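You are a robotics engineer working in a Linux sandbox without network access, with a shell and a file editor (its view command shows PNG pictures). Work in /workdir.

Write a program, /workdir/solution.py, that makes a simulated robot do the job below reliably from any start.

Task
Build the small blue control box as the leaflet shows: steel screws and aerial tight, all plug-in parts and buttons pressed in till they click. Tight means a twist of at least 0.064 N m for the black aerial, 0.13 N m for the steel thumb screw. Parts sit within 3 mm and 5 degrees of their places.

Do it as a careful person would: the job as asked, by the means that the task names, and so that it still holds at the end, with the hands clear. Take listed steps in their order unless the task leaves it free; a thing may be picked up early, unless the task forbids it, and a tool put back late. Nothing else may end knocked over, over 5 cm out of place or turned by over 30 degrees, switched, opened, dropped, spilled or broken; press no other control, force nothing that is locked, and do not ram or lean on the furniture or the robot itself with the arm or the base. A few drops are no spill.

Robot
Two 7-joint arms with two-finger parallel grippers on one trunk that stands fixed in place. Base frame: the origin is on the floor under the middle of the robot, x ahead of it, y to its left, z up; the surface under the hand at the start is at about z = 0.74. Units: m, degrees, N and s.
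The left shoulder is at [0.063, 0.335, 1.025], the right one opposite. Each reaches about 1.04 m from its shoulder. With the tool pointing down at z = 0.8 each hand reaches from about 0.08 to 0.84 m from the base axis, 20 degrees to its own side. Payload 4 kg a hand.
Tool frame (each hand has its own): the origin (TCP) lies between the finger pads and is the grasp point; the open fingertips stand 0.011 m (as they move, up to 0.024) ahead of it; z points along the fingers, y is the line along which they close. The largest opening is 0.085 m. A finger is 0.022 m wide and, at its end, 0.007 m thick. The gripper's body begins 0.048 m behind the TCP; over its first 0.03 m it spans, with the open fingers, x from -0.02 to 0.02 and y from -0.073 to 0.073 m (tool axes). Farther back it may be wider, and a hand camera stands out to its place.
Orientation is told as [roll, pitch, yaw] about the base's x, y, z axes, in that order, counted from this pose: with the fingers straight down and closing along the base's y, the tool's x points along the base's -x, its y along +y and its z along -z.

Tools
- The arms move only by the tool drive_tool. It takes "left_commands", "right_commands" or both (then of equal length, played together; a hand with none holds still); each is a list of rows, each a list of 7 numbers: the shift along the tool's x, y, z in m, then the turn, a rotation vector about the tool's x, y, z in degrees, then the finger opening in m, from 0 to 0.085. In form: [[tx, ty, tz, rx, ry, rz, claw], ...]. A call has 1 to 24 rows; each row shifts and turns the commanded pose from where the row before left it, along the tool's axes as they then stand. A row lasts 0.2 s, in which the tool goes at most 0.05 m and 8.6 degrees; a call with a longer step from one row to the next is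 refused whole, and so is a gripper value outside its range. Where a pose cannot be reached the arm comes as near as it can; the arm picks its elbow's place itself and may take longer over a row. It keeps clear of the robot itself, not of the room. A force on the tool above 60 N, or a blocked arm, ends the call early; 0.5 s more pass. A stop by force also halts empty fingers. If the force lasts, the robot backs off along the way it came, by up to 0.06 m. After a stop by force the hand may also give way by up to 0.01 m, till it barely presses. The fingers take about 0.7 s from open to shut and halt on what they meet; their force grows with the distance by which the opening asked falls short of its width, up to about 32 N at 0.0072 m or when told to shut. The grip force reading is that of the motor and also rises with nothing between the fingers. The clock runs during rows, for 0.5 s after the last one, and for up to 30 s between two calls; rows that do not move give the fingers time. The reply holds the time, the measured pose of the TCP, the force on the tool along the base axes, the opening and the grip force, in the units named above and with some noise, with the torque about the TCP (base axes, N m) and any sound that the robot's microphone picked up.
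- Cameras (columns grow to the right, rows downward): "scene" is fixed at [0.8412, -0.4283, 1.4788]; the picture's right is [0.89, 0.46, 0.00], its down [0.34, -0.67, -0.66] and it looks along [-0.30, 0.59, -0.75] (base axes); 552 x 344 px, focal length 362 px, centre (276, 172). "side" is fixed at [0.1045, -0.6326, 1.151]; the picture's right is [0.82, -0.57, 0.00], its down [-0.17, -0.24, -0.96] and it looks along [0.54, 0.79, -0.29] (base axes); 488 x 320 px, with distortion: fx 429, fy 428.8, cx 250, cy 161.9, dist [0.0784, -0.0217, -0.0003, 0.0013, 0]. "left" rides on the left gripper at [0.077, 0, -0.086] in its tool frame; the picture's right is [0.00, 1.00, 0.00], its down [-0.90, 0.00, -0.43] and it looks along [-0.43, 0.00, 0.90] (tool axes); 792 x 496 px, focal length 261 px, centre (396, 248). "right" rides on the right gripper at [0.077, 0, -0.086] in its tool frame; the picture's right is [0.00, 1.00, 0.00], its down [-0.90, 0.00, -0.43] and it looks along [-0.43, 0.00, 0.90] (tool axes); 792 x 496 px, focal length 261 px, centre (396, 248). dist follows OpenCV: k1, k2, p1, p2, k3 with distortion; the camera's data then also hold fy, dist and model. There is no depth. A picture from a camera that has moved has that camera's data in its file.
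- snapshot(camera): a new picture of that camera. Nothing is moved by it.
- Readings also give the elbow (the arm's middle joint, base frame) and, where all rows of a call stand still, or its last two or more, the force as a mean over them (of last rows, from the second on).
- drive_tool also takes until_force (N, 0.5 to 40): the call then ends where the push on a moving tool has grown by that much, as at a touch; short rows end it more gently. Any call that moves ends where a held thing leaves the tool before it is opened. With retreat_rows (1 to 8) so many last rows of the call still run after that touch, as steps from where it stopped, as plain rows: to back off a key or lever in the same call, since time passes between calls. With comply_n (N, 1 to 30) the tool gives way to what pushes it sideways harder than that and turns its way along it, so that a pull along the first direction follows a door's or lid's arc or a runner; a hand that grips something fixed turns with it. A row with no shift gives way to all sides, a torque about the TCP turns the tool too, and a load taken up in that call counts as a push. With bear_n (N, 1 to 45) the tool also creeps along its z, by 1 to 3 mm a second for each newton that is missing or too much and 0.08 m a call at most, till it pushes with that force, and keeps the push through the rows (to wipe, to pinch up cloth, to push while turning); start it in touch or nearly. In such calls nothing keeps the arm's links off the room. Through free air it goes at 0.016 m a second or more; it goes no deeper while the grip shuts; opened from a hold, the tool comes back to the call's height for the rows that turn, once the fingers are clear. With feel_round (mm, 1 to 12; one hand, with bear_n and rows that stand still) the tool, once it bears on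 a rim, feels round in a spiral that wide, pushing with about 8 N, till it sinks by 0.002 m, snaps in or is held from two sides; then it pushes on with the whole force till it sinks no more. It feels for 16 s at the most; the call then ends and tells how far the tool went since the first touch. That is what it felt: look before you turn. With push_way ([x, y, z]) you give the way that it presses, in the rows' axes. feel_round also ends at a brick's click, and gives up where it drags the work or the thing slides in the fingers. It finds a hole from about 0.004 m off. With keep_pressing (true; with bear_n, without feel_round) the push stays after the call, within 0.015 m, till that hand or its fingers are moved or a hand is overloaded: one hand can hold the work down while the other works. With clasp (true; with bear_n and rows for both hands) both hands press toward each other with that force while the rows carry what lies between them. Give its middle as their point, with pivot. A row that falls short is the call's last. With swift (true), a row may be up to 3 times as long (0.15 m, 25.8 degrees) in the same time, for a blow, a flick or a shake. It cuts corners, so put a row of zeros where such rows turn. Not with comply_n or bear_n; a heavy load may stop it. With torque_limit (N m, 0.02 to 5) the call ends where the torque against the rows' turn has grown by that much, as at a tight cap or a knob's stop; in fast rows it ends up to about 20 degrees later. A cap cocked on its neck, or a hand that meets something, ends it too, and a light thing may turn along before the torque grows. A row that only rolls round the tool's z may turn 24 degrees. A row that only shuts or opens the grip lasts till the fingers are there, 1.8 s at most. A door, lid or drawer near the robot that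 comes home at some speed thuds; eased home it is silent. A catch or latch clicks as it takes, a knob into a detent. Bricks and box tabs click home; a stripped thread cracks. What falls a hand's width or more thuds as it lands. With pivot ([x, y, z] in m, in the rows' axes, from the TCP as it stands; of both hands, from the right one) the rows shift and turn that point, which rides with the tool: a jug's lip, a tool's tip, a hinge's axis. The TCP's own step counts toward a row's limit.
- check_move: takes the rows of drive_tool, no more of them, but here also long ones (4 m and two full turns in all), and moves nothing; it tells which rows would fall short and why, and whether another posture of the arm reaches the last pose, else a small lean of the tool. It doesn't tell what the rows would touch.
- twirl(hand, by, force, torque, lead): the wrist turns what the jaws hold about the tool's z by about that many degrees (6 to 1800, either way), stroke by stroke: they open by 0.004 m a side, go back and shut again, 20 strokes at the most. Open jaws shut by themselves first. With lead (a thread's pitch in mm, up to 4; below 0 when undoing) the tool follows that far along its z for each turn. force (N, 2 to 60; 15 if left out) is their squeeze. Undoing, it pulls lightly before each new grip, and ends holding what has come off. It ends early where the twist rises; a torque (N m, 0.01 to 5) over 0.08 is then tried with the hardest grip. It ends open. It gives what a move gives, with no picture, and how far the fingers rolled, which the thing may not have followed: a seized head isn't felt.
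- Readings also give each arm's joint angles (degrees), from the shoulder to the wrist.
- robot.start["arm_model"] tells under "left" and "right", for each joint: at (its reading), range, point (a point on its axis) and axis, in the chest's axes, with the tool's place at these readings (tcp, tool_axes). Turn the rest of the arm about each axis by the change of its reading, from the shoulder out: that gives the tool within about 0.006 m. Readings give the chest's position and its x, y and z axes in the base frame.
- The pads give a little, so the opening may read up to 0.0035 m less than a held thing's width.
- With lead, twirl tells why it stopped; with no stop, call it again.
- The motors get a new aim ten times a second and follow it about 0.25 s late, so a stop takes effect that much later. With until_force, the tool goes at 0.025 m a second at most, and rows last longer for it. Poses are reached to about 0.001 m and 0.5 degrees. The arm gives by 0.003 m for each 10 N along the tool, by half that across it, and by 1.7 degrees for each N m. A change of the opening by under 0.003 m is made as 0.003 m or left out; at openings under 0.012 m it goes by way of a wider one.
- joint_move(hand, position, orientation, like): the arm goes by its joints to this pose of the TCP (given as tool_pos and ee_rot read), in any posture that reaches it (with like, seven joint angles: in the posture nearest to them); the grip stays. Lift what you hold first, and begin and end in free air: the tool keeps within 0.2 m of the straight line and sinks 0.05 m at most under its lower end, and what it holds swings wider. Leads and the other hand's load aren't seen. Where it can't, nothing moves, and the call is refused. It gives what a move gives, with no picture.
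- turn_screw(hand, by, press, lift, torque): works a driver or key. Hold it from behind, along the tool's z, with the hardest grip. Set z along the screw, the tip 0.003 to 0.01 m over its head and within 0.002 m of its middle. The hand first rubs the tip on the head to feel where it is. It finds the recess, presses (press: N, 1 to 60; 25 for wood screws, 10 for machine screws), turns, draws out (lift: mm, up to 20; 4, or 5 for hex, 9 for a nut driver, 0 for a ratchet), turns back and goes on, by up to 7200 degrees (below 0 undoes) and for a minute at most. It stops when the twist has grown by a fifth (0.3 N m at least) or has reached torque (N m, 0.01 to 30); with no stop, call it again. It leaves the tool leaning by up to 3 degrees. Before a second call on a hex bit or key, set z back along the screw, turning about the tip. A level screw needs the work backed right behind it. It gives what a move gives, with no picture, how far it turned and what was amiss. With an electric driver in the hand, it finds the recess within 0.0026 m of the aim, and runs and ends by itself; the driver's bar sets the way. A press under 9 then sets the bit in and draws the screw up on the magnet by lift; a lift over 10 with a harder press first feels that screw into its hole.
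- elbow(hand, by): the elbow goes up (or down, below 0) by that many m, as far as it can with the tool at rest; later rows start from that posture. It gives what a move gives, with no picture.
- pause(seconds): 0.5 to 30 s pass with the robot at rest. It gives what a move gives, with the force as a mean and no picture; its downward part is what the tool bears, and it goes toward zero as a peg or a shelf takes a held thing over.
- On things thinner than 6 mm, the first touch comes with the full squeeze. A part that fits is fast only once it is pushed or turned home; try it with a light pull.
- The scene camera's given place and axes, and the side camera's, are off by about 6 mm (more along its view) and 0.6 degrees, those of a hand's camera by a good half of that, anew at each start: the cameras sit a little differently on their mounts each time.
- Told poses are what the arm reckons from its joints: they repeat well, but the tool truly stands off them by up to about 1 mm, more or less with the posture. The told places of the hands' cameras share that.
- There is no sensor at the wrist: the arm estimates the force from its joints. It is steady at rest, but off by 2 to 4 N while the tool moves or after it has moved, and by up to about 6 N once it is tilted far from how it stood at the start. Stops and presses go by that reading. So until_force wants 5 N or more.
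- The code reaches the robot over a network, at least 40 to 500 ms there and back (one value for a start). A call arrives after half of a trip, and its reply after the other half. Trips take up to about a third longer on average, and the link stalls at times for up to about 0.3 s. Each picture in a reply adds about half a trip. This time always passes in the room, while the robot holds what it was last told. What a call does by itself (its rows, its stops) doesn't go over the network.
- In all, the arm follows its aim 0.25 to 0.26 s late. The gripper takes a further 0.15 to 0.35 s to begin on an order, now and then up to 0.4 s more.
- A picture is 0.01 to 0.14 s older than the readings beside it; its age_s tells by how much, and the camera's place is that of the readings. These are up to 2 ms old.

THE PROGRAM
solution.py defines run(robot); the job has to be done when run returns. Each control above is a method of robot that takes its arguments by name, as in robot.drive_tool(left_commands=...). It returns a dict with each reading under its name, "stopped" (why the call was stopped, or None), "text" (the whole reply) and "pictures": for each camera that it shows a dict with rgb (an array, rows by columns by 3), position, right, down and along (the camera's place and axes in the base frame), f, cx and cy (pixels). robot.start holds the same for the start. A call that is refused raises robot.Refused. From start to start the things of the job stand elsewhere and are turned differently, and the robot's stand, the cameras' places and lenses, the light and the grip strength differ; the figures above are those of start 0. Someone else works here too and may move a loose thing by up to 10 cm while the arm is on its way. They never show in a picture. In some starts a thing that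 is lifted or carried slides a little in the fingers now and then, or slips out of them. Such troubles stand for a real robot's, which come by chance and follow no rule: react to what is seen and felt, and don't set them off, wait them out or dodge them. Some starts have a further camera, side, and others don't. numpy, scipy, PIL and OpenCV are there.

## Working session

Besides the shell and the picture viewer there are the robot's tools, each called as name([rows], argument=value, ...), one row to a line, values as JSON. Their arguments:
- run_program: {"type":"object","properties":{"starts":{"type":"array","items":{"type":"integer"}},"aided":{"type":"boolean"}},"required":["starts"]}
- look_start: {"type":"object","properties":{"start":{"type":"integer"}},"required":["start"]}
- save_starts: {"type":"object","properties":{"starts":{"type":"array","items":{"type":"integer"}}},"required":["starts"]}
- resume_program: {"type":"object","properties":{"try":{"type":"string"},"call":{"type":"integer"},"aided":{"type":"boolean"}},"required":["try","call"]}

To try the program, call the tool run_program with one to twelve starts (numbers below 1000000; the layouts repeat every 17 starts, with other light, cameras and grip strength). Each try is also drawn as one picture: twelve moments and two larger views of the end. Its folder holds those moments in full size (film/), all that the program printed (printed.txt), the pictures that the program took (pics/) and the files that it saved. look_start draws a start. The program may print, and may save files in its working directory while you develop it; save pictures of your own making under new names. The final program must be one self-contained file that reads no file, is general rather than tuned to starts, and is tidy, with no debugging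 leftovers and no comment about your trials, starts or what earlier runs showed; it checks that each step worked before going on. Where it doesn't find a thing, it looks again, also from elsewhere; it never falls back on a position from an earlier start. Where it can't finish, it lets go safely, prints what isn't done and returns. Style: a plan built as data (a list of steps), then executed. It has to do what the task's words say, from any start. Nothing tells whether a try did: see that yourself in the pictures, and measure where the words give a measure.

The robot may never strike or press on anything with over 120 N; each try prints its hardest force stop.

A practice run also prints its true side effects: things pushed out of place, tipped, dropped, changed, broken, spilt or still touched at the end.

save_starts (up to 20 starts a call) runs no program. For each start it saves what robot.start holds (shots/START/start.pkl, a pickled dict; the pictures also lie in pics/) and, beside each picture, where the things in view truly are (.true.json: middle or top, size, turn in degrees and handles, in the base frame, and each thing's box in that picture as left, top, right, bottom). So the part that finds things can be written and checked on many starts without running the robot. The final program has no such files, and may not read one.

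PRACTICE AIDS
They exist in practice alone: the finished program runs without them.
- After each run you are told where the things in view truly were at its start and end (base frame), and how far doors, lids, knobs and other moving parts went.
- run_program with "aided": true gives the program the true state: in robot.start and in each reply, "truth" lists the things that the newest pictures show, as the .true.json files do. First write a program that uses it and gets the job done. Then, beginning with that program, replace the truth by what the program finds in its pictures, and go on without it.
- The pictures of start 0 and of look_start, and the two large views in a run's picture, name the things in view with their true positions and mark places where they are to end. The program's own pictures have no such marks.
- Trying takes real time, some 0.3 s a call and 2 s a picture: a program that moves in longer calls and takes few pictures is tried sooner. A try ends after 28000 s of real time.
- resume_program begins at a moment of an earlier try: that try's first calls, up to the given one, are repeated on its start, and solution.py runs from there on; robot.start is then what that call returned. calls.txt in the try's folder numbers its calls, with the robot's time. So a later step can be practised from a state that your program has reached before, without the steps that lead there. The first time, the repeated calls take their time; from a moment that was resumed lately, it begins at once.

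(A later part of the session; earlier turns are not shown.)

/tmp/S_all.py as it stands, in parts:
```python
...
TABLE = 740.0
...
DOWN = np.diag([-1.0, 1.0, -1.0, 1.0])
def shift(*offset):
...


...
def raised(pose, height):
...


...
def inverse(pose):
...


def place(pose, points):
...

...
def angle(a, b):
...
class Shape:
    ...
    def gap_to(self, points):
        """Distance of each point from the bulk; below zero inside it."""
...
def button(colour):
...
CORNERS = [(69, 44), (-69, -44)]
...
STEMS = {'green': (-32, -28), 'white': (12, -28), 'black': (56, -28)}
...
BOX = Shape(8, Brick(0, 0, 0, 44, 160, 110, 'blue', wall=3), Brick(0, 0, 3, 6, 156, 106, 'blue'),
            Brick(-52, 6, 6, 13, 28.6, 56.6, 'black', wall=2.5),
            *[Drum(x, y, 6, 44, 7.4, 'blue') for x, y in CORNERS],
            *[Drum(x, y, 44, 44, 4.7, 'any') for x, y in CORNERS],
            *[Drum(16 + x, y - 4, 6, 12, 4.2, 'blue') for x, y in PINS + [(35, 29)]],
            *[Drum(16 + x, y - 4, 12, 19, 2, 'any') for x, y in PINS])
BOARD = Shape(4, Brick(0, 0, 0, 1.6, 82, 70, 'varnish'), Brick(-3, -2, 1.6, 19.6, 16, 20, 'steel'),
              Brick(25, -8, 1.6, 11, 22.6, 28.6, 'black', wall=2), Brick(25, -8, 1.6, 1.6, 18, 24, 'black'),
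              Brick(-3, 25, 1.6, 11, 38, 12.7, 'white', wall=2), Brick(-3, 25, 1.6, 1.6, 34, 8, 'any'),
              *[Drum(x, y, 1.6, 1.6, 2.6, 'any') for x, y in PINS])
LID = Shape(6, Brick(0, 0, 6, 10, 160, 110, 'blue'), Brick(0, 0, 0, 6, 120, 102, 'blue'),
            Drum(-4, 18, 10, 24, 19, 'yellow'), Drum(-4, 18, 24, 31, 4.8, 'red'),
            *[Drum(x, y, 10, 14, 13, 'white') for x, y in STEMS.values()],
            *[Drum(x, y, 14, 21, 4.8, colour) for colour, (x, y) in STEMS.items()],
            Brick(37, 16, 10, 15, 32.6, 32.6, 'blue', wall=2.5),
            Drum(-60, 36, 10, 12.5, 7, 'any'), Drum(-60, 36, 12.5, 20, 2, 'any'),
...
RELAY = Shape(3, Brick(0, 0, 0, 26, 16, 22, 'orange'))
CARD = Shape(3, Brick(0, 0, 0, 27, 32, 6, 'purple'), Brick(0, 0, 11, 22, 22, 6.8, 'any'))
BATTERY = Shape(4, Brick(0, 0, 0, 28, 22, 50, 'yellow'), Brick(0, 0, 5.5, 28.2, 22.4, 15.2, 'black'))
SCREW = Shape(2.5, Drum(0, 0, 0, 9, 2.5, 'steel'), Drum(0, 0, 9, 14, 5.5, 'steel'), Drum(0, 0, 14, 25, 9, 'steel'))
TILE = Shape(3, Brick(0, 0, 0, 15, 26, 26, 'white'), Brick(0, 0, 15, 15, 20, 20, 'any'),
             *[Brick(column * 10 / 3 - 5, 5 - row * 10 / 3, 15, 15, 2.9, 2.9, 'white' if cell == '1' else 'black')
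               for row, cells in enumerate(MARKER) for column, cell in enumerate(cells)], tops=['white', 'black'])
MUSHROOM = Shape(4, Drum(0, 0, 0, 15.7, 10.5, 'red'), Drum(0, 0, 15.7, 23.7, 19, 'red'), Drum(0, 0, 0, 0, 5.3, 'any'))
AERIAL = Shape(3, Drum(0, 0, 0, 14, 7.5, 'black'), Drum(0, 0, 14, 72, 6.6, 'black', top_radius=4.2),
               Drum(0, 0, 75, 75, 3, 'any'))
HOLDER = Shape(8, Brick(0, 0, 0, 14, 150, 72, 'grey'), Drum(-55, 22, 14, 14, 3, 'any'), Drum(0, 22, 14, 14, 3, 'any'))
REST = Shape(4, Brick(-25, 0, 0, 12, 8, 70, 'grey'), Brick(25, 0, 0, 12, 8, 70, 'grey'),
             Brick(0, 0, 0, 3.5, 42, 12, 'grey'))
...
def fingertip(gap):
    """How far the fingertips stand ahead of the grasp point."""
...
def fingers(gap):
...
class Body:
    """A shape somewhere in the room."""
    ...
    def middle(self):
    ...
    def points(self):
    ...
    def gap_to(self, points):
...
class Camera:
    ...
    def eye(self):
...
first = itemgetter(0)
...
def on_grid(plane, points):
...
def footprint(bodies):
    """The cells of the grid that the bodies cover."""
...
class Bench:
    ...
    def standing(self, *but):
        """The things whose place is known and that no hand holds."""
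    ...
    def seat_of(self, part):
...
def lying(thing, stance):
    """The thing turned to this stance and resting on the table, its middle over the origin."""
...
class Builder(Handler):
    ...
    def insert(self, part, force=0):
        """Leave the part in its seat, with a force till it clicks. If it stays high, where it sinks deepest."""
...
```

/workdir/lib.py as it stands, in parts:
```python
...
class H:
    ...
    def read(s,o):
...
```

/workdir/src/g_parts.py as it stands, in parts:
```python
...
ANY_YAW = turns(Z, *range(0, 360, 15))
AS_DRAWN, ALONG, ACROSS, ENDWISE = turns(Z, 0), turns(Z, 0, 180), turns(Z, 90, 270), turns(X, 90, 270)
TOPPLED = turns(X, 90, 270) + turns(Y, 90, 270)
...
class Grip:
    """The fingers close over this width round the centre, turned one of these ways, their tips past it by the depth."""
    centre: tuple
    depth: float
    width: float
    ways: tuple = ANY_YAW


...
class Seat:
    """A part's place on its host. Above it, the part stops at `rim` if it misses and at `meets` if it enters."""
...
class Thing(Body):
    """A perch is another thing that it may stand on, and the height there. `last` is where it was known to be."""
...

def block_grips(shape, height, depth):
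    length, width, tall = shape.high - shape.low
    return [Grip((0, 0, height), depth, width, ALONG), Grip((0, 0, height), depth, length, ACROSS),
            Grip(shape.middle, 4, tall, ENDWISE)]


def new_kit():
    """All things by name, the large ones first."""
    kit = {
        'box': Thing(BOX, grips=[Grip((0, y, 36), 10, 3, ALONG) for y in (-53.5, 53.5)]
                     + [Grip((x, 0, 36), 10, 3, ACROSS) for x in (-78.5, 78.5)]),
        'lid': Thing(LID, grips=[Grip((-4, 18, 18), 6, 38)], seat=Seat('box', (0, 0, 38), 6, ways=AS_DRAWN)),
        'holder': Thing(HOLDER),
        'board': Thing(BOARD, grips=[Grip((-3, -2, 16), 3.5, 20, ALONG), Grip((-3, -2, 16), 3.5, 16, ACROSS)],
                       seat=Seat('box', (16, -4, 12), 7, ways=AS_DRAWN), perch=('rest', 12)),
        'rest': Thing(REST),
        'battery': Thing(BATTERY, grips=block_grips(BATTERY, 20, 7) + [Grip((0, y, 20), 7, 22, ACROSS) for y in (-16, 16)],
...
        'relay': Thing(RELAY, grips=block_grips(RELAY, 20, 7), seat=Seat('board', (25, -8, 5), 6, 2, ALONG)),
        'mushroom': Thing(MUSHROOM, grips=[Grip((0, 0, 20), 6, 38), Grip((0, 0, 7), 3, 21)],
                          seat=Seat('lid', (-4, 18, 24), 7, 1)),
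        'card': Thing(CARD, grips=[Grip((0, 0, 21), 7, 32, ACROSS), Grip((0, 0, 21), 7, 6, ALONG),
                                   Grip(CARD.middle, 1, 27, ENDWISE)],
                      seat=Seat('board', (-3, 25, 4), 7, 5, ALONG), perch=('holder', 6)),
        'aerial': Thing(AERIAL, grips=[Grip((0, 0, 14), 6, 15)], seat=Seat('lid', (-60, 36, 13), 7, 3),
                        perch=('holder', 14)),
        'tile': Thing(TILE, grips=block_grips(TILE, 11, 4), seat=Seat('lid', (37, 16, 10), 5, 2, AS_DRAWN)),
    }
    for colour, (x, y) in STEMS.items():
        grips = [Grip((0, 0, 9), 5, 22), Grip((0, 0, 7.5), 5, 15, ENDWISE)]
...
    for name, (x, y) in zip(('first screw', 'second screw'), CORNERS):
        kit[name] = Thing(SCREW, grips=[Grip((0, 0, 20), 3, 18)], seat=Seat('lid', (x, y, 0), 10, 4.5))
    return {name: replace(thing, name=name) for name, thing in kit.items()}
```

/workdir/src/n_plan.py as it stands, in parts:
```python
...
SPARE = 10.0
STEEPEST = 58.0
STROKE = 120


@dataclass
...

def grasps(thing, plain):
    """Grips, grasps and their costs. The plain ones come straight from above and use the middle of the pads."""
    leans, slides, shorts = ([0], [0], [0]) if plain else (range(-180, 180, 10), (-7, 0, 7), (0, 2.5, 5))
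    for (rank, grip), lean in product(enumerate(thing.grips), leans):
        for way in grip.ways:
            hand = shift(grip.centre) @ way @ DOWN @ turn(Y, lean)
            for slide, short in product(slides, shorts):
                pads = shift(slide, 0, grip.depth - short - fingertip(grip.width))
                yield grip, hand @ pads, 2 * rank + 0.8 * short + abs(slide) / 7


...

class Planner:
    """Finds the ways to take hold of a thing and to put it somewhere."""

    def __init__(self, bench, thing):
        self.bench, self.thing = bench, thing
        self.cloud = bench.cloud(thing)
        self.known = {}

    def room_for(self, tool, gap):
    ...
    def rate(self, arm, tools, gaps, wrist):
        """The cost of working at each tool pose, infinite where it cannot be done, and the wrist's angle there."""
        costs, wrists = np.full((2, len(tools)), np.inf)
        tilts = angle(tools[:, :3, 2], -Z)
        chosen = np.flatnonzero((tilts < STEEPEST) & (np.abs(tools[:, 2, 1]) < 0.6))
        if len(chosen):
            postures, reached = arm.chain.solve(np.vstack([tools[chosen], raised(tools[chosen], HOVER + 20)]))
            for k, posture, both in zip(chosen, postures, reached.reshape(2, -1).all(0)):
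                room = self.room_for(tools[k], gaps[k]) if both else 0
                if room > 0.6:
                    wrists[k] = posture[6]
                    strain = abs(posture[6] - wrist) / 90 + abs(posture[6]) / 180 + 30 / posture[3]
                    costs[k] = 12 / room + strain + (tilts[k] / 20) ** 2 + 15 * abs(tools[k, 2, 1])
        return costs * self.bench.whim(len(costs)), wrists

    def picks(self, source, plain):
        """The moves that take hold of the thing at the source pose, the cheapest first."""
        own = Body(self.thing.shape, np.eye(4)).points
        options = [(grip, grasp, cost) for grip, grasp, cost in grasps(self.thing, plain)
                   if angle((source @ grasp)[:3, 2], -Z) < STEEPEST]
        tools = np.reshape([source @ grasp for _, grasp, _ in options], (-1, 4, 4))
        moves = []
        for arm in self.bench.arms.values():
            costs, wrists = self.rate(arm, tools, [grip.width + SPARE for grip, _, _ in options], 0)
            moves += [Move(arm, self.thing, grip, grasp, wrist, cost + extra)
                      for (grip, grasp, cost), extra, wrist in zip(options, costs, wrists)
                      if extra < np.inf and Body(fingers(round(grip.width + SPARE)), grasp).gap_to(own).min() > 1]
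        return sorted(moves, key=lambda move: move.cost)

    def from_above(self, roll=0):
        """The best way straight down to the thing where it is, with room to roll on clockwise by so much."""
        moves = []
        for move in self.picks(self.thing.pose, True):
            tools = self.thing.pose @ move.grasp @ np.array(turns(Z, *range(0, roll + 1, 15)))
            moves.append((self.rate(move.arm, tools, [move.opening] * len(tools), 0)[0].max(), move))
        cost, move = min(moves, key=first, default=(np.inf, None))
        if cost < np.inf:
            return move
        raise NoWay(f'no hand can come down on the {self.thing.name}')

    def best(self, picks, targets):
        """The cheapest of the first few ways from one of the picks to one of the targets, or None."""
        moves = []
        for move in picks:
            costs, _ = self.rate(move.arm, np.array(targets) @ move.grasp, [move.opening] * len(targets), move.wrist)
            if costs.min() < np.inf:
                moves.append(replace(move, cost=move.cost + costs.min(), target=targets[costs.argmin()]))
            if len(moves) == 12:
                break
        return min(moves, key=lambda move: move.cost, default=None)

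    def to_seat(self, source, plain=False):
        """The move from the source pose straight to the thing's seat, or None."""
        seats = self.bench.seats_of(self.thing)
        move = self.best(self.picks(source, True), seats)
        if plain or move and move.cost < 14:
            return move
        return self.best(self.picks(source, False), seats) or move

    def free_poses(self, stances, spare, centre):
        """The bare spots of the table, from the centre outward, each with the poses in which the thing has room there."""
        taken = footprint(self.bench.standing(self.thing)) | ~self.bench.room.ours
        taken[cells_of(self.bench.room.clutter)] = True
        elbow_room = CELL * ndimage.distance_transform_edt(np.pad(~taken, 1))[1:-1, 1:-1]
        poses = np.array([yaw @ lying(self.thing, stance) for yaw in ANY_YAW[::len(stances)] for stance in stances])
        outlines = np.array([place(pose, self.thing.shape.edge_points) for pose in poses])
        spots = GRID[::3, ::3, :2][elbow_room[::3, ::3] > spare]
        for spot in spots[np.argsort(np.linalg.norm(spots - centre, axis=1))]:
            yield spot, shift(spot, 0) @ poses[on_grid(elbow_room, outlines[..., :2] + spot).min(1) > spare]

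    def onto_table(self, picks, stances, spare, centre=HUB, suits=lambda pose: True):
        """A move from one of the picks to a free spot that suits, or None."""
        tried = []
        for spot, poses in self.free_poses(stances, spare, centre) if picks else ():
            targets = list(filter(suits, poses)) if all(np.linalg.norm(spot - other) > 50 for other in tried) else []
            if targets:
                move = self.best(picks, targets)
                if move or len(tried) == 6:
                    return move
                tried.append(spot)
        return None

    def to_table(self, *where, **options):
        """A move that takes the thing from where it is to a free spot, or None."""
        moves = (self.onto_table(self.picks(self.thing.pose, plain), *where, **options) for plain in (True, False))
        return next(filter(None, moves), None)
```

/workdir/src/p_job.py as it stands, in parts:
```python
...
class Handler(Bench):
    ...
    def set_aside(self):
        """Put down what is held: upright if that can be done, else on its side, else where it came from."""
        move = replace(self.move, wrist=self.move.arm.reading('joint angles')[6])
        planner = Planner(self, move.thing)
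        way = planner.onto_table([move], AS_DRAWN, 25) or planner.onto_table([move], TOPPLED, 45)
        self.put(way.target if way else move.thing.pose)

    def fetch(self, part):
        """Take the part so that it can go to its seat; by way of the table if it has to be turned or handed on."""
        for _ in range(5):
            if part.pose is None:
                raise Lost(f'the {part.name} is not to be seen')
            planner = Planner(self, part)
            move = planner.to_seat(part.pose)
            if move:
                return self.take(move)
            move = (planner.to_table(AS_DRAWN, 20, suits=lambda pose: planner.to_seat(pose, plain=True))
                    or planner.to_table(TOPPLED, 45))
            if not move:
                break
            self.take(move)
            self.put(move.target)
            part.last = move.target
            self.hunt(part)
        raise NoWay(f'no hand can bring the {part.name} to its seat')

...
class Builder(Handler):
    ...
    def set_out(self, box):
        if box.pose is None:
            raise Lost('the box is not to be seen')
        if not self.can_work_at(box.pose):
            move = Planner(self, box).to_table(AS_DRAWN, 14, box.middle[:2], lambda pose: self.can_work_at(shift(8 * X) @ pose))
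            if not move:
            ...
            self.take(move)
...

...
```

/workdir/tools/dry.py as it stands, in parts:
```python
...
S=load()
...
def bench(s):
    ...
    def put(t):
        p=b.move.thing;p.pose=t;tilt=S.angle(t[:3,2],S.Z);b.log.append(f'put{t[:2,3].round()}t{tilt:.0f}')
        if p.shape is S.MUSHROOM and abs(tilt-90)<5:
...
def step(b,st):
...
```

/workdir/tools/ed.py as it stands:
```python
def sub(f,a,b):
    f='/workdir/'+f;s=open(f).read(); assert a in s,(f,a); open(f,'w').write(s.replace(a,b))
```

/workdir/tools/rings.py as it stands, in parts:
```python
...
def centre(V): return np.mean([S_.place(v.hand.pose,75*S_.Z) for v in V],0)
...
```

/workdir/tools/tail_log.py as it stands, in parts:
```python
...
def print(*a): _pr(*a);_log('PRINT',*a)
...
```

View /workdir/view/a.png

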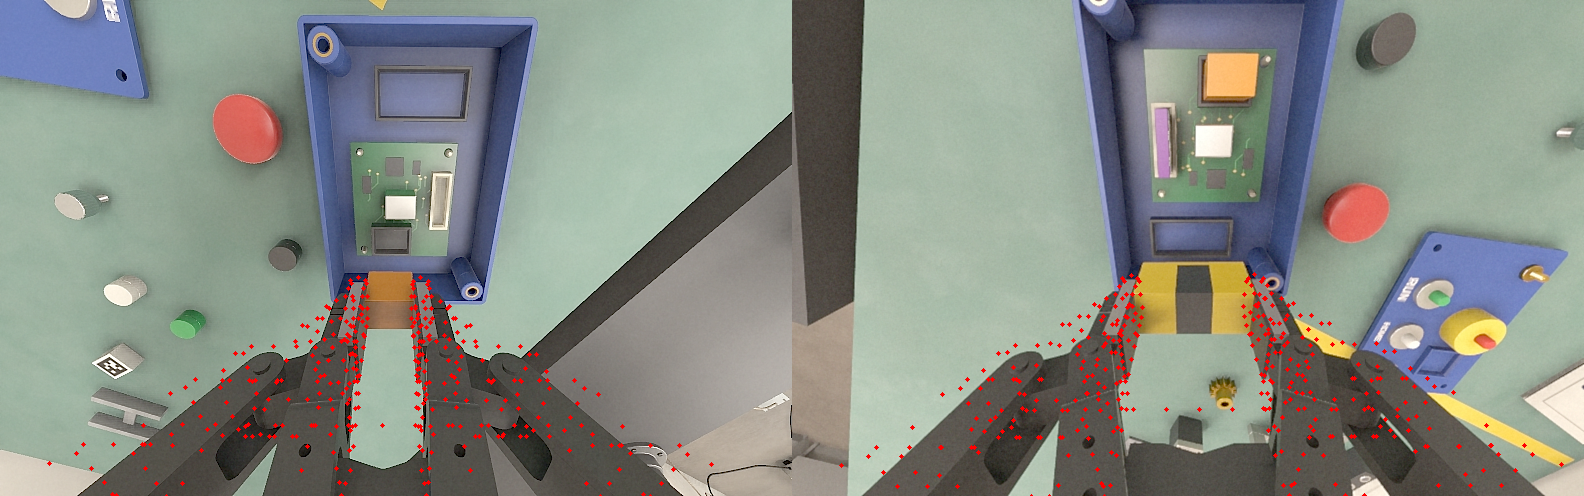

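```bash
cd /workdir; cat > tools/dry2.py <<'E'
import sys; sys.path.insert(0,'/workdir/tools')
from dry import *
X,Y,Z,turn=S.X,S.Y,S.Z,S.turn
ST={'relay':[(X,90),(Y,90),(X,180)],'card':[(X,90),(Y,90),(X,180)],'battery':[(X,90),(Y,90),(X,180)],'first screw':[(X,63),(X,90),(X,180)],'tile':[(X,90),(X,180)],'green button':[(X,90),(X,180)],'mushroom':[(X,62),(X,180)],'aerial':[(X,91)]}
s=int(sys.argv[1]);rng=np.random.default_rng(s);b=bench(s)
for st in S.PLAN:
    p=b.kit[st[1]];src=p.pose
    for ax,a in ST.get(p.name,[]):
        if len(sys.argv)>2 and p.name[:4] not in sys.argv[2:]: continue
        cloud=b.cloud(p)
        while 1:
            u=rng.random();xy=u*src[:2,3]+(1-u)*b.seat_of(p)[:2,3]+rng.normal(0,20,2)
            p.pose=S.shift(xy,0)@turn(Z,rng.uniform(0,360))@S.lying(p,turn(ax,a))
            if p.gap_to(cloud).min()>3 and not S.on_grid(S.footprint(b.standing(p)),p.middle) and b.room.gap_to(p.points).min()>3: break
        b.log=[];t0=time.time();gap=p.gap_to(cloud).min();step(b,st);p.fitted=False
        print(s,p.name,'XYZ'[ax.argmax()],a,xy.round(),'gap %.0f'%gap,' '.join(b.log),f'{time.time()-t0:.0f}s',flush=True)
    p.pose=src;step(b,st)
E
(timeout 560 python3 tools/dry2.py 17 > /tmp/d1.txt 2>&1 &) ; timeout 560 python3 tools/dry2.py 19;sleep 10; cat /tmp/d1.txt
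```

```text
19 relay X 90 [588. 179.] gap 20 rela:l2/0>0c9 put[452.  47.]t90 rela:l1/50>40c31 25s
19 relay Y 90 [590. 221.] gap 15 rela:r0/50>40c22 2s
19 relay X 180 [580. 190.] gap 28 FAIL(no hand can bring the relay to its seat) 13s
19 card X 90 [658. 287.] gap 20 card:l2/0>0c10 put[452.  46.]t90 card:l2/0>0c7 put[452.  46.]t90 card:l2/0>0c7 put[452.  46.]t90 card:l2/0>0c7 put[452.  46.]t90 card:l2/0>0c7 put[452.  46.]t90 FAIL(no hand can bring the card to its seat) 105s
19 card Y 90 [716. 261.] gap 8 card:l2/0>0c14 put[445.  72.]t90 card:l1/40>50c22 14s
19 card X 180 [699. 340.] gap 6 FAIL(no hand can bring the card to its seat) 14s
19 battery X 90 [766. 174.] gap 22 batt:l2/10>10c8 put[452.  74.]t90 batt:r1/40>50c17 put[452.  60.]t0 batt:l0c9 54s
19 battery Y 90 [760. 166.] gap 3 batt:l2/10>10c14 put[459.  72.]t90 batt:r0/40>50c30 22s
19 battery X 180 [779. 157.] gap 27 FAIL(no hand can bring the battery to its seat) 20s
19 first screw X 63 [546. 387.] gap 22 firs:l0/13>50c13 turn-l 4s
19 first screw X 90 [585. 370.] gap 6 firs:l0/0>0c6 put[441.  66.]t90 firs:r0/50>40c22 turn-l 46s
19 first screw X 180 [606. 242.] gap 8 FAIL(no hand can bring the first screw to its seat) 52s
19 tile X 90 [610. -80.] gap 61 tile:l1/50>40c18 put[452.  60.]t0 tile:l0c8 14s
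19 tile X 180 [634. -35.] gap 54 tile:l0/50>40c21 put[456.  66.]t90 tile:l0/40>50c21 12s
19 green button X 90 [608.  51.] gap 29 gree:r0/40>50c19 4s
19 green button X 180 [560.  -6.] gap 98 FAIL(no hand can bring the green button to its seat) 56s
19 mushroom X 62 [525. -68.] gap 153 mush:r0/32>30c8 7s
17 relay X 90 [442.   4.] gap 20 rela:l2/0>0c9 put[416.  23.]t90 rela:l1/40>50c19 put[452.  60.]t0 rela:l0c4 24s
17 relay Y 90 [445.  26.] gap 15 rela:l0/40>50c19 put[452.  60.]t0 rela:r0c4 5s
17 relay X 180 [526.  -2.] gap 8 FAIL(no hand can bring the relay to its seat) 8s
17 card X 90 [641. 227.] gap 10 card:l2/0>0c8 put[380. -14.]t90 card:l2/0>0c7 put[380. -14.]t90 card:l2/0>0c7 put[380. -14.]t90 card:l2/0>0c7 put[380. -14.]t90 card:l2/0>0c7 put[380. -14.]t90 FAIL(no hand can bring the card to its seat) 46s
17 card Y 90 [611. 174.] gap 30 card:l1/0>0c5 put[402.  36.]t90 card:l1/40>50c25 12s
17 card X 180 [643. 163.] gap 7 card:l1/50>40c26 put[409.  24.]t90 card:l1/40>50c25 9s
17 battery X 90 [489. 113.] gap 36 batt:r1/50>40c14 put[452.  60.]t0 batt:l0c8 25s
17 battery Y 90 [486. 117.] gap 24 batt:r0/40>50c30 4s
17 battery X 180 [469.  90.] gap 32 batt:l1/40>50c20 put[440.  77.]t90 batt:l1/50>40c19 put[452.  60.]t0 batt:l0c8 36s
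17 first screw X 63 [644. 315.] gap 22 firs:l0/13>50c17 turn-r 5s
17 first screw X 90 [613. 160.] gap 9 firs:l0/40>50c21 turn-r 4s
17 first screw X 180 [621. 319.] gap 50 FAIL(no hand can bring the first screw to its seat) 29s
17 tile X 90 [746.  51.] gap 69 tile:l1/10>10c8 put[434.  76.]t90 tile:r1/40>50c24 put[452.  60.]t0 tile:r0c8 19s
17 tile X 180 [685.  84.] gap 15 FAIL(no hand can bring the tile to its seat) 7s
17 green button X 90 [528. -38.] gap 13 gree:r0/52>40c35 4s
17 green button X 180 [527. -32.] gap 11 FAIL(no hand can bring the green button to its seat) 23s
17 mushroom X 62 [523.  60.] gap 8 mush:r0/38>30c27 10s
17 mushroom X 180 [511.  34.] gap 15 mush:r1/40>50c17 put[452.  48.]t90 mush:l0/22>40c9 68s
17 aerial X 91 [690. 131.] gap 4 aeri:l0/1>0c3 put[484.  41.]t90 aeri:r0/50>40c24 turn-l 50s
```

```bash
cd /workdir; cat > /tmp/e4.py <<'E'
import sys,re; sys.path.insert(0,'/workdir/tools')
from ed import sub
N='src/n_plan.py';G='src/g_parts.py';P='src/p_job.py'
sub(G,'''    """The fingers close over this width round the centre, turned one of these ways, their tips past it by the depth."""
    centre: tuple
    depth: float
''','''    """The fingers close over the width, turned one of these ways, on faces that extend so far from the centre.

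    When they come straight down, their tips go past the centre by the depth.
    """
    centre: tuple
    extent: tuple
    depth: float
''')
s=open('/workdir/'+G).read();i=s.index('def block_grips');j=s.index("    return {name: replace")
s=s[:i]+'''def block_grips(shape):
    return [Grip(shape.middle, shape.high - shape.middle, 0.5, (shape.high - shape.low)[axis], ways)
            for axis, ways in [(1, ALONG), (0, ACROSS), (2, ENDWISE)]]


def new_kit():
    """All things by name, the large ones first."""
    walls = [Grip((0, y, 35), 9 * Z, 9, 3, ALONG) for y in (-53.5, 53.5)]
    walls += [Grip((x, 0, 35), 9 * Z, 9, 3, ACROSS) for x in (-78.5, 78.5)]
    heat_sink = [Grip((-3, -2, 14), (4, 4, 5.6), 1.5, width, ways) for width, ways in [(20, ALONG), (16, ACROSS)]]
    battery_ends = [Grip((0, y, 14), (11, 5, 14), 0.5, 22, ACROSS) for y in (-18, 18)]
    card_sides = [Grip(CARD.middle, (16, 3, 13.5), -0.5, width, ways) for width, ways in [(32, ACROSS), (6, ALONG)]]
    kit = {
        'box': Thing(BOX, grips=walls),
        'lid': Thing(LID, grips=[Grip((-4, 18, 17), 7 * Z, 5, 38)], seat=Seat('box', (0, 0, 38), 6, ways=AS_DRAWN)),
        'holder': Thing(HOLDER),
        'board': Thing(BOARD, grips=heat_sink, seat=Seat('box', (16, -4, 12), 7, ways=AS_DRAWN), perch=('rest', 12)),
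        'rest': Thing(REST),
        'battery': Thing(BATTERY, grips=block_grips(BATTERY) + battery_ends, seat=Seat('box', (-52, 6, 6), 7, 5.5, ALONG)),
        'relay': Thing(RELAY, grips=block_grips(RELAY), seat=Seat('board', (25, -8, 5), 6, 2, ALONG)),
        'mushroom': Thing(MUSHROOM, grips=[Grip((0, 0, 19.7), 4 * Z, 5.7, 38), Grip((0, 0, 7), 7 * Z, 3, 21)],
                          seat=Seat('lid', (-4, 18, 24), 7, 1)),
        'card': Thing(CARD, grips=card_sides + block_grips(CARD)[2:], seat=Seat('board', (-3, 25, 4), 7, 5, ALONG),
                      perch=('holder', 6)),
        'aerial': Thing(AERIAL, grips=[Grip((0, 0, 10), 8 * Z, 2, 15)], seat=Seat('lid', (-60, 36, 13), 7, 3),
                        perch=('holder', 14)),
        'tile': Thing(TILE, grips=block_grips(TILE), seat=Seat('lid', (37, 16, 10), 5, 2, AS_DRAWN)),
    }
    for colour, (x, y) in STEMS.items():
        grips = [Grip((0, 0, 7.5), 7.5 * Z, 3.5, 22), Grip((0, 0, 7.5), (7, 7, 0), 5, 15, ENDWISE)]
        kit[colour + ' button'] = Thing(button(colour), grips=grips, seat=Seat('lid', (x, y, 14), 7, 1))
    for name, (x, y) in zip(('first screw', 'second screw'), CORNERS):
        kit[name] = Thing(SCREW, grips=[Grip((0, 0, 19.5), 5.5 * Z, 2.5, 18)], seat=Seat('lid', (x, y, 0), 10, 4.5))
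'''+s[j:]
open('/workdir/'+G,'w').write(s)

s=open('/workdir/'+N).read();i=s.index('def grasps(');j=s.index('class Planner')
s=s[:i]+'''def workable(tools):
    """Whether the hand comes from above, with its fingers about level with each other."""
    return (angle(tools[..., :3, 2], -Z) < STEEPEST) & (np.abs(tools[..., 2, 1]) < 0.6)


def plain_grasps(thing):
    """Grips, grasps and their costs, along the thing's axes and with the middle of the pads."""
    for rank, grip in enumerate(thing.grips):
        for way in grip.ways:
            yield grip, shift(grip.centre) @ way @ DOWN @ shift(0, 0, grip.depth - fingertip(grip.width)), 2 * rank


def leaning_grasps(thing, ends):
    """The same at any lean, with the deepest bite that keeps the fingertips off the ground at both end poses."""
    tips = np.array(list(product(np.arange(-16, 16.1, 1), [0], np.arange(-16, 12.1, 1))))
    floors = [max(TABLE, Body(thing.shape, end).points[:, 2].min() - DROP) for end in ends]
    for (rank, grip), lean in product(enumerate(thing.grips), range(-180, 180, 10)):
        faces = grip.centre + grip.extent * np.array(list(product(np.linspace(-1, 1, 7), repeat=3)))
        for hand in [shift(grip.centre) @ way @ DOWN @ turn(Y, lean) for way in grip.ways]:
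            if workable(ends @ hand).all():
                x, _, z = (tips[:, None] - np.unique(place(inverse(hand), faces).round(1) * [1, 0, 1], axis=0)).transpose(2, 0, 1)
                bites = np.minimum(11 - np.abs(x), z).max(1).clip(0.1, 7)
                costs = 16 / bites - 2 + np.hypot(tips[:, 0], tips[:, 2] - grip.depth) / 10
                heights = np.array([place(tool, tips)[:, 2] - 11 * abs(tool[2, 0]) - floor
                                    for tool, floor in zip(ends @ hand, floors)]).T
                for k in {np.argmin(costs + 99 * np.any(heights < margins, 1)) for margins in product((2, 7, 12, 17), repeat=2)}:
                    if bites[k] > 2.4:
                        yield grip, hand @ shift(tips[k] - fingertip(grip.width) * Z), 2 * rank + costs[k]


def lying(thing, stance):
    """The thing in this stance on the table, its middle over the origin. If it topples it is let go a little higher."""
    body = Body(thing.shape, stance)
    return shift(-body.middle[:2], TABLE + DROP * (stance[2, 2] < 0.5) - body.points[:, 2].min()) @ stance


'''+s[j:]
s=s.replace("STROKE = 120\n","STROKE = 120\nDROP = 5.0\n")
s=s.replace("        chosen = np.flatnonzero((tilts < STEEPEST) & (np.abs(tools[:, 2, 1]) < 0.6))\n","        chosen = np.flatnonzero(workable(tools))\n")
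s=s.replace('''    def picks(self, source, plain):
        """The moves that take hold of the thing at the source pose, the cheapest first."""
        own = Body(self.thing.shape, np.eye(4)).points
        options = [(grip, grasp, cost) for grip, grasp, cost in grasps(self.thing, plain)
                   if angle((source @ grasp)[:3, 2], -Z) < STEEPEST]
''','''    def picks(self, source, target=None):
        """The moves that take hold of the thing at the source, the cheapest first; for a target, leaning ones too."""
        own = Body(self.thing.shape, np.eye(4)).points
        grasps = plain_grasps(self.thing) if target is None else leaning_grasps(self.thing, np.array([source, target]))
        options = [(grip, grasp, cost) for grip, grasp, cost in grasps
                   if Body(fingers(round(grip.width + SPARE)), grasp).gap_to(own).min() > 1]
''')
s=s.replace('''in zip(options, costs, wrists)
                      if extra < np.inf and Body(fingers(round(grip.width + SPARE)), grasp).gap_to(own).min() > 1]''','''in zip(options, costs, wrists) if extra < np.inf]''')
s=s.replace("self.picks(self.thing.pose, True)","self.picks(self.thing.pose)").replace("self.picks(source, True)","self.picks(source)").replace("self.picks(source, False)","self.picks(source, seats[0])")
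s=s.replace("def free_poses(self, stances, spare, centre)","def free_poses(self, stance, spare, centre)").replace("np.array([yaw @ lying(self.thing, stance) for yaw in ANY_YAW[::len(stances)] for stance in stances])","ANY_YAW @ lying(self.thing, stance)")
s=s.replace("def onto_table(self, picks, stances,","def onto_table(self, picks, stance,").replace("self.free_poses(stances,","self.free_poses(stance,")
i=s.index("    def to_table(")
s=s[:i]+'''    def to_table(self, stance, *where, **options):
        """A move that takes the thing from where it is to a free spot, or None."""
        source = self.thing.pose
        return (self.onto_table(self.picks(source), stance, *where, **options)
                or self.onto_table(self.picks(source, lying(self.thing, stance)), stance, *where, **options))
'''
s=s.replace("        return min(moves, key=lambda move: move.cost, default=None)","        return cheapest(moves)").replace("def workable(",'''def cheapest(moves):
    return min(filter(None, moves), key=lambda move: move.cost, default=None)


def workable(''')
open('/workdir/'+N,'w').write(s)
sub(G,"AS_DRAWN, ALONG,","UPRIGHT = np.eye(4)\nAS_DRAWN, ALONG,")
sub(P,"planner.onto_table([move], AS_DRAWN, 25) or planner.onto_table([move], TOPPLED, 45)","planner.onto_table([move], UPRIGHT, 25) or cheapest(planner.onto_table([move], pose, 45) for pose in TOPPLED)")
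sub(P,"planner.to_table(AS_DRAWN, 20,","planner.to_table(UPRIGHT, 20,");sub(P,"planner.to_table(TOPPLED, 45))","cheapest(planner.to_table(stance, 45) for stance in TOPPLED))");sub(P,"to_table(AS_DRAWN, 14","to_table(UPRIGHT, 14")
sub('tools/dry.py',"p=b.move.thing;p.pose=t;","p=b.move.thing;p.pose=t;p.pose=t=S.raised(t,S.TABLE-p.points[:,2].min());")
E
python3 /tmp/e4.py; (timeout 560 python3 tools/dry2.py 17 > /tmp/d1.txt 2>&1 &) ; timeout 560 python3 tools/dry2.py 19;sleep 10; cat /tmp/d1.txt
```

```text
19 relay X 90 [588. 179.] gap 21 rela:l1/40>50c24 1s
19 relay Y 90 [590. 221.] gap 15 rela:l0/40>50c17 0s
19 relay X 180 [580. 190.] gap 28 rela:l0/40>50c15 put[446.  49.]t90 rela:l0/40>50c18 3s
19 card X 90 [658. 287.] gap 20 card:l0/50>40c18 put[452.  60.]t0 card:l0c5 13s
19 card Y 90 [716. 261.] gap 8 card:l1/30>30c17 put[452.  74.]t90 card:l1/40>50c20 2s
19 card X 180 [699. 340.] gap 6 card:l0/40>50c17 put[442.  50.]t90 card:l0/40>50c19 put[452.  60.]t0 card:l0c5 13s
19 battery X 90 [766. 174.] gap 22 batt:l2/10>10c8 put[459.  72.]t90 batt:r1/40>50c17 put[452.  60.]t0 batt:l0c9 31s
19 battery Y 90 [760. 166.] gap 3 batt:l2/10>10c14 put[462.  70.]t90 batt:l0/50>40c23 3s
19 battery X 180 [779. 157.] gap 27 batt:l0/40>50c19 put[448.  74.]t90 batt:r0/50>40c25 4s
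19 first screw X 63 [546. 387.] gap 22 firs:l0/13>50c14 turn-l 1s
19 first screw X 90 [585. 370.] gap 6 firs:l0/20>20c12 put[440.  60.]t90 firs:l0/40>50c24 turn-l 3s
19 first screw X 180 [606. 242.] gap 8 firs:l0/40>50c16 put[446.  49.]t90 firs:l0/40>50c21 turn-l 3s
19 tile X 90 [610. -80.] gap 61 tile:l1/50>40c18 put[452.  60.]t0 tile:l0c8 14s
19 tile X 180 [634. -35.] gap 54 tile:r0/40>50c15 put[456.  54.]t90 tile:r0/50>40c15 put[452.  60.]t0 tile:l0c9 5s
19 green button X 90 [608.  51.] gap 28 gree:r0/40>50c17 1s
19 green button X 180 [560.  -6.] gap 98 gree:l0/40>50c15 put[456.  66.]t90 gree:r0/40>50c16 8s
19 mushroom X 62 [525. -68.] gap 154 mush:r0/12>50c10 2s
19 mushroom X 180 [625.  25.] gap 44 mush:r0/40>50c15 put[442.  66.]t90 mush:r0/22>40c10 8s
19 aerial X 91 [771. 228.] gap 7 aeri:l0/43>50c26 turn-l 1s
17 relay X 90 [442.   4.] gap 20 rela:l1/50>40c22 1s
17 relay Y 90 [445.  26.] gap 15 rela:r0/40>50c18 1s
17 relay X 180 [526.  -2.] gap 8 rela:l0/40>50c18 put[413.  23.]t90 rela:l0/40>50c20 3s
17 card X 90 [641. 227.] gap 10 card:l2/0>0c8 put[402.  24.]t90 card:l0/40>50c23 put[452.  60.]t0 card:r0c5 10s
17 card Y 90 [611. 174.] gap 30 card:l1/0>0c5 put[403.  51.]t90 card:l1/40>50c23 2s
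17 card X 180 [643. 163.] gap 7 card:l1/50>40c20 put[429.  45.]t90 card:r1/40>50c20 put[452.  60.]t0 card:l0c4 3s
17 battery X 90 [489. 113.] gap 36 batt:r1/50>40c15 put[452.  60.]t0 batt:l0c8 14s
17 battery Y 90 [486. 117.] gap 24 batt:r0/50>40c21 1s
17 battery X 180 [469.  90.] gap 32 batt:r0/40>50c15 put[435.  60.]t90 batt:r0/50>40c22 4s
17 first screw X 63 [644. 315.] gap 22 firs:l0/13>50c17 turn-r 2s
17 first screw X 90 [613. 160.] gap 8 firs:l0/40>50c18 turn-r 2s
17 first screw X 180 [621. 319.] gap 50 firs:l0/40>50c16 put[446.  83.]t90 firs:l0/40>50c21 turn-r 5s
17 tile X 90 [746.  51.] gap 69 tile:r1/20>20c9 put[444.  66.]t90 tile:r1/50>40c17 put[452.  60.]t0 tile:l0c7 14s
17 tile X 180 [685.  84.] gap 15 tile:l0/40>50c25 put[416.  16.]t90 tile:l0/40>50c20 2s
17 green button X 90 [528. -38.] gap 13 gree:r0/42>50c31 1s
17 green button X 180 [527. -32.] gap 11 gree:l0/40>50c16 put[444.  78.]t90 gree:r0/40>50c18 6s
17 mushroom X 62 [523.  60.] gap 8 mush:r0/34>30c20 put[452.  60.]t0 mush:l0c2 6s
17 mushroom X 180 [511.  34.] gap 15 mush:r0/40>50c14 put[446.  50.]t90 mush:l0/22>40c9 13s
17 aerial X 91 [690. 131.] gap 4 aeri:l0/43>50c26 turn-l 1s
```

```bash
cd /workdir; ls; ls src tools; wc -l src/*.py; ls runs | tail -20
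```

```text
__pycache__
data
lib.py
phys.py
pics
runs
shots
solution.py
src
start0
tools
view
src:
a_base.py
b_shapes.py
c_hand.py
d_view.py
e_fit.py
e_tumble.py
f_room.py
g_parts.py
k_kin.py
l_arm.py
m_bench.py
n_plan.py
p_job.py
z_main.py

tools:
D0.npy
ba.py
build.py
dev.py
dry.py
dry2.py
dv.py
e_fit_with_ba.py.txt
ed.py
fingers.py
fingersE.npy
fingersE2.npy
geo.py
hunt1.py
hunt2.py
inhand.py
kv.py
m1.py
m2.py
m3.py
miss.py
mont.py
ortho.py
rings.py
smoke.py
stock.py
stock2.py
t.py
tab.py
tail_drop.py
tail_log.py
tail_survey.py
tv.py
   94 src/a_base.py
  185 src/b_shapes.py
   48 src/c_hand.py
  206 src/d_view.py
  147 src/e_fit.py
   93 src/e_tumble.py
   41 src/f_room.py
   84 src/g_parts.py
   62 src/k_kin.py
  116 src/l_arm.py
  210 src/m_bench.py
  183 src/n_plan.py
  299 src/p_job.py
   29 src/z_main.py
 1797 total
023_start26
023_start31
024_start17
025_start17
025_start19
025_start26
025_start31
026_start17
026_start19
026_start29
026_start31
027_start20
027_start21
027_start22
027_start24
028_start20
028_start21
028_start22
028_start24
029_start22
```

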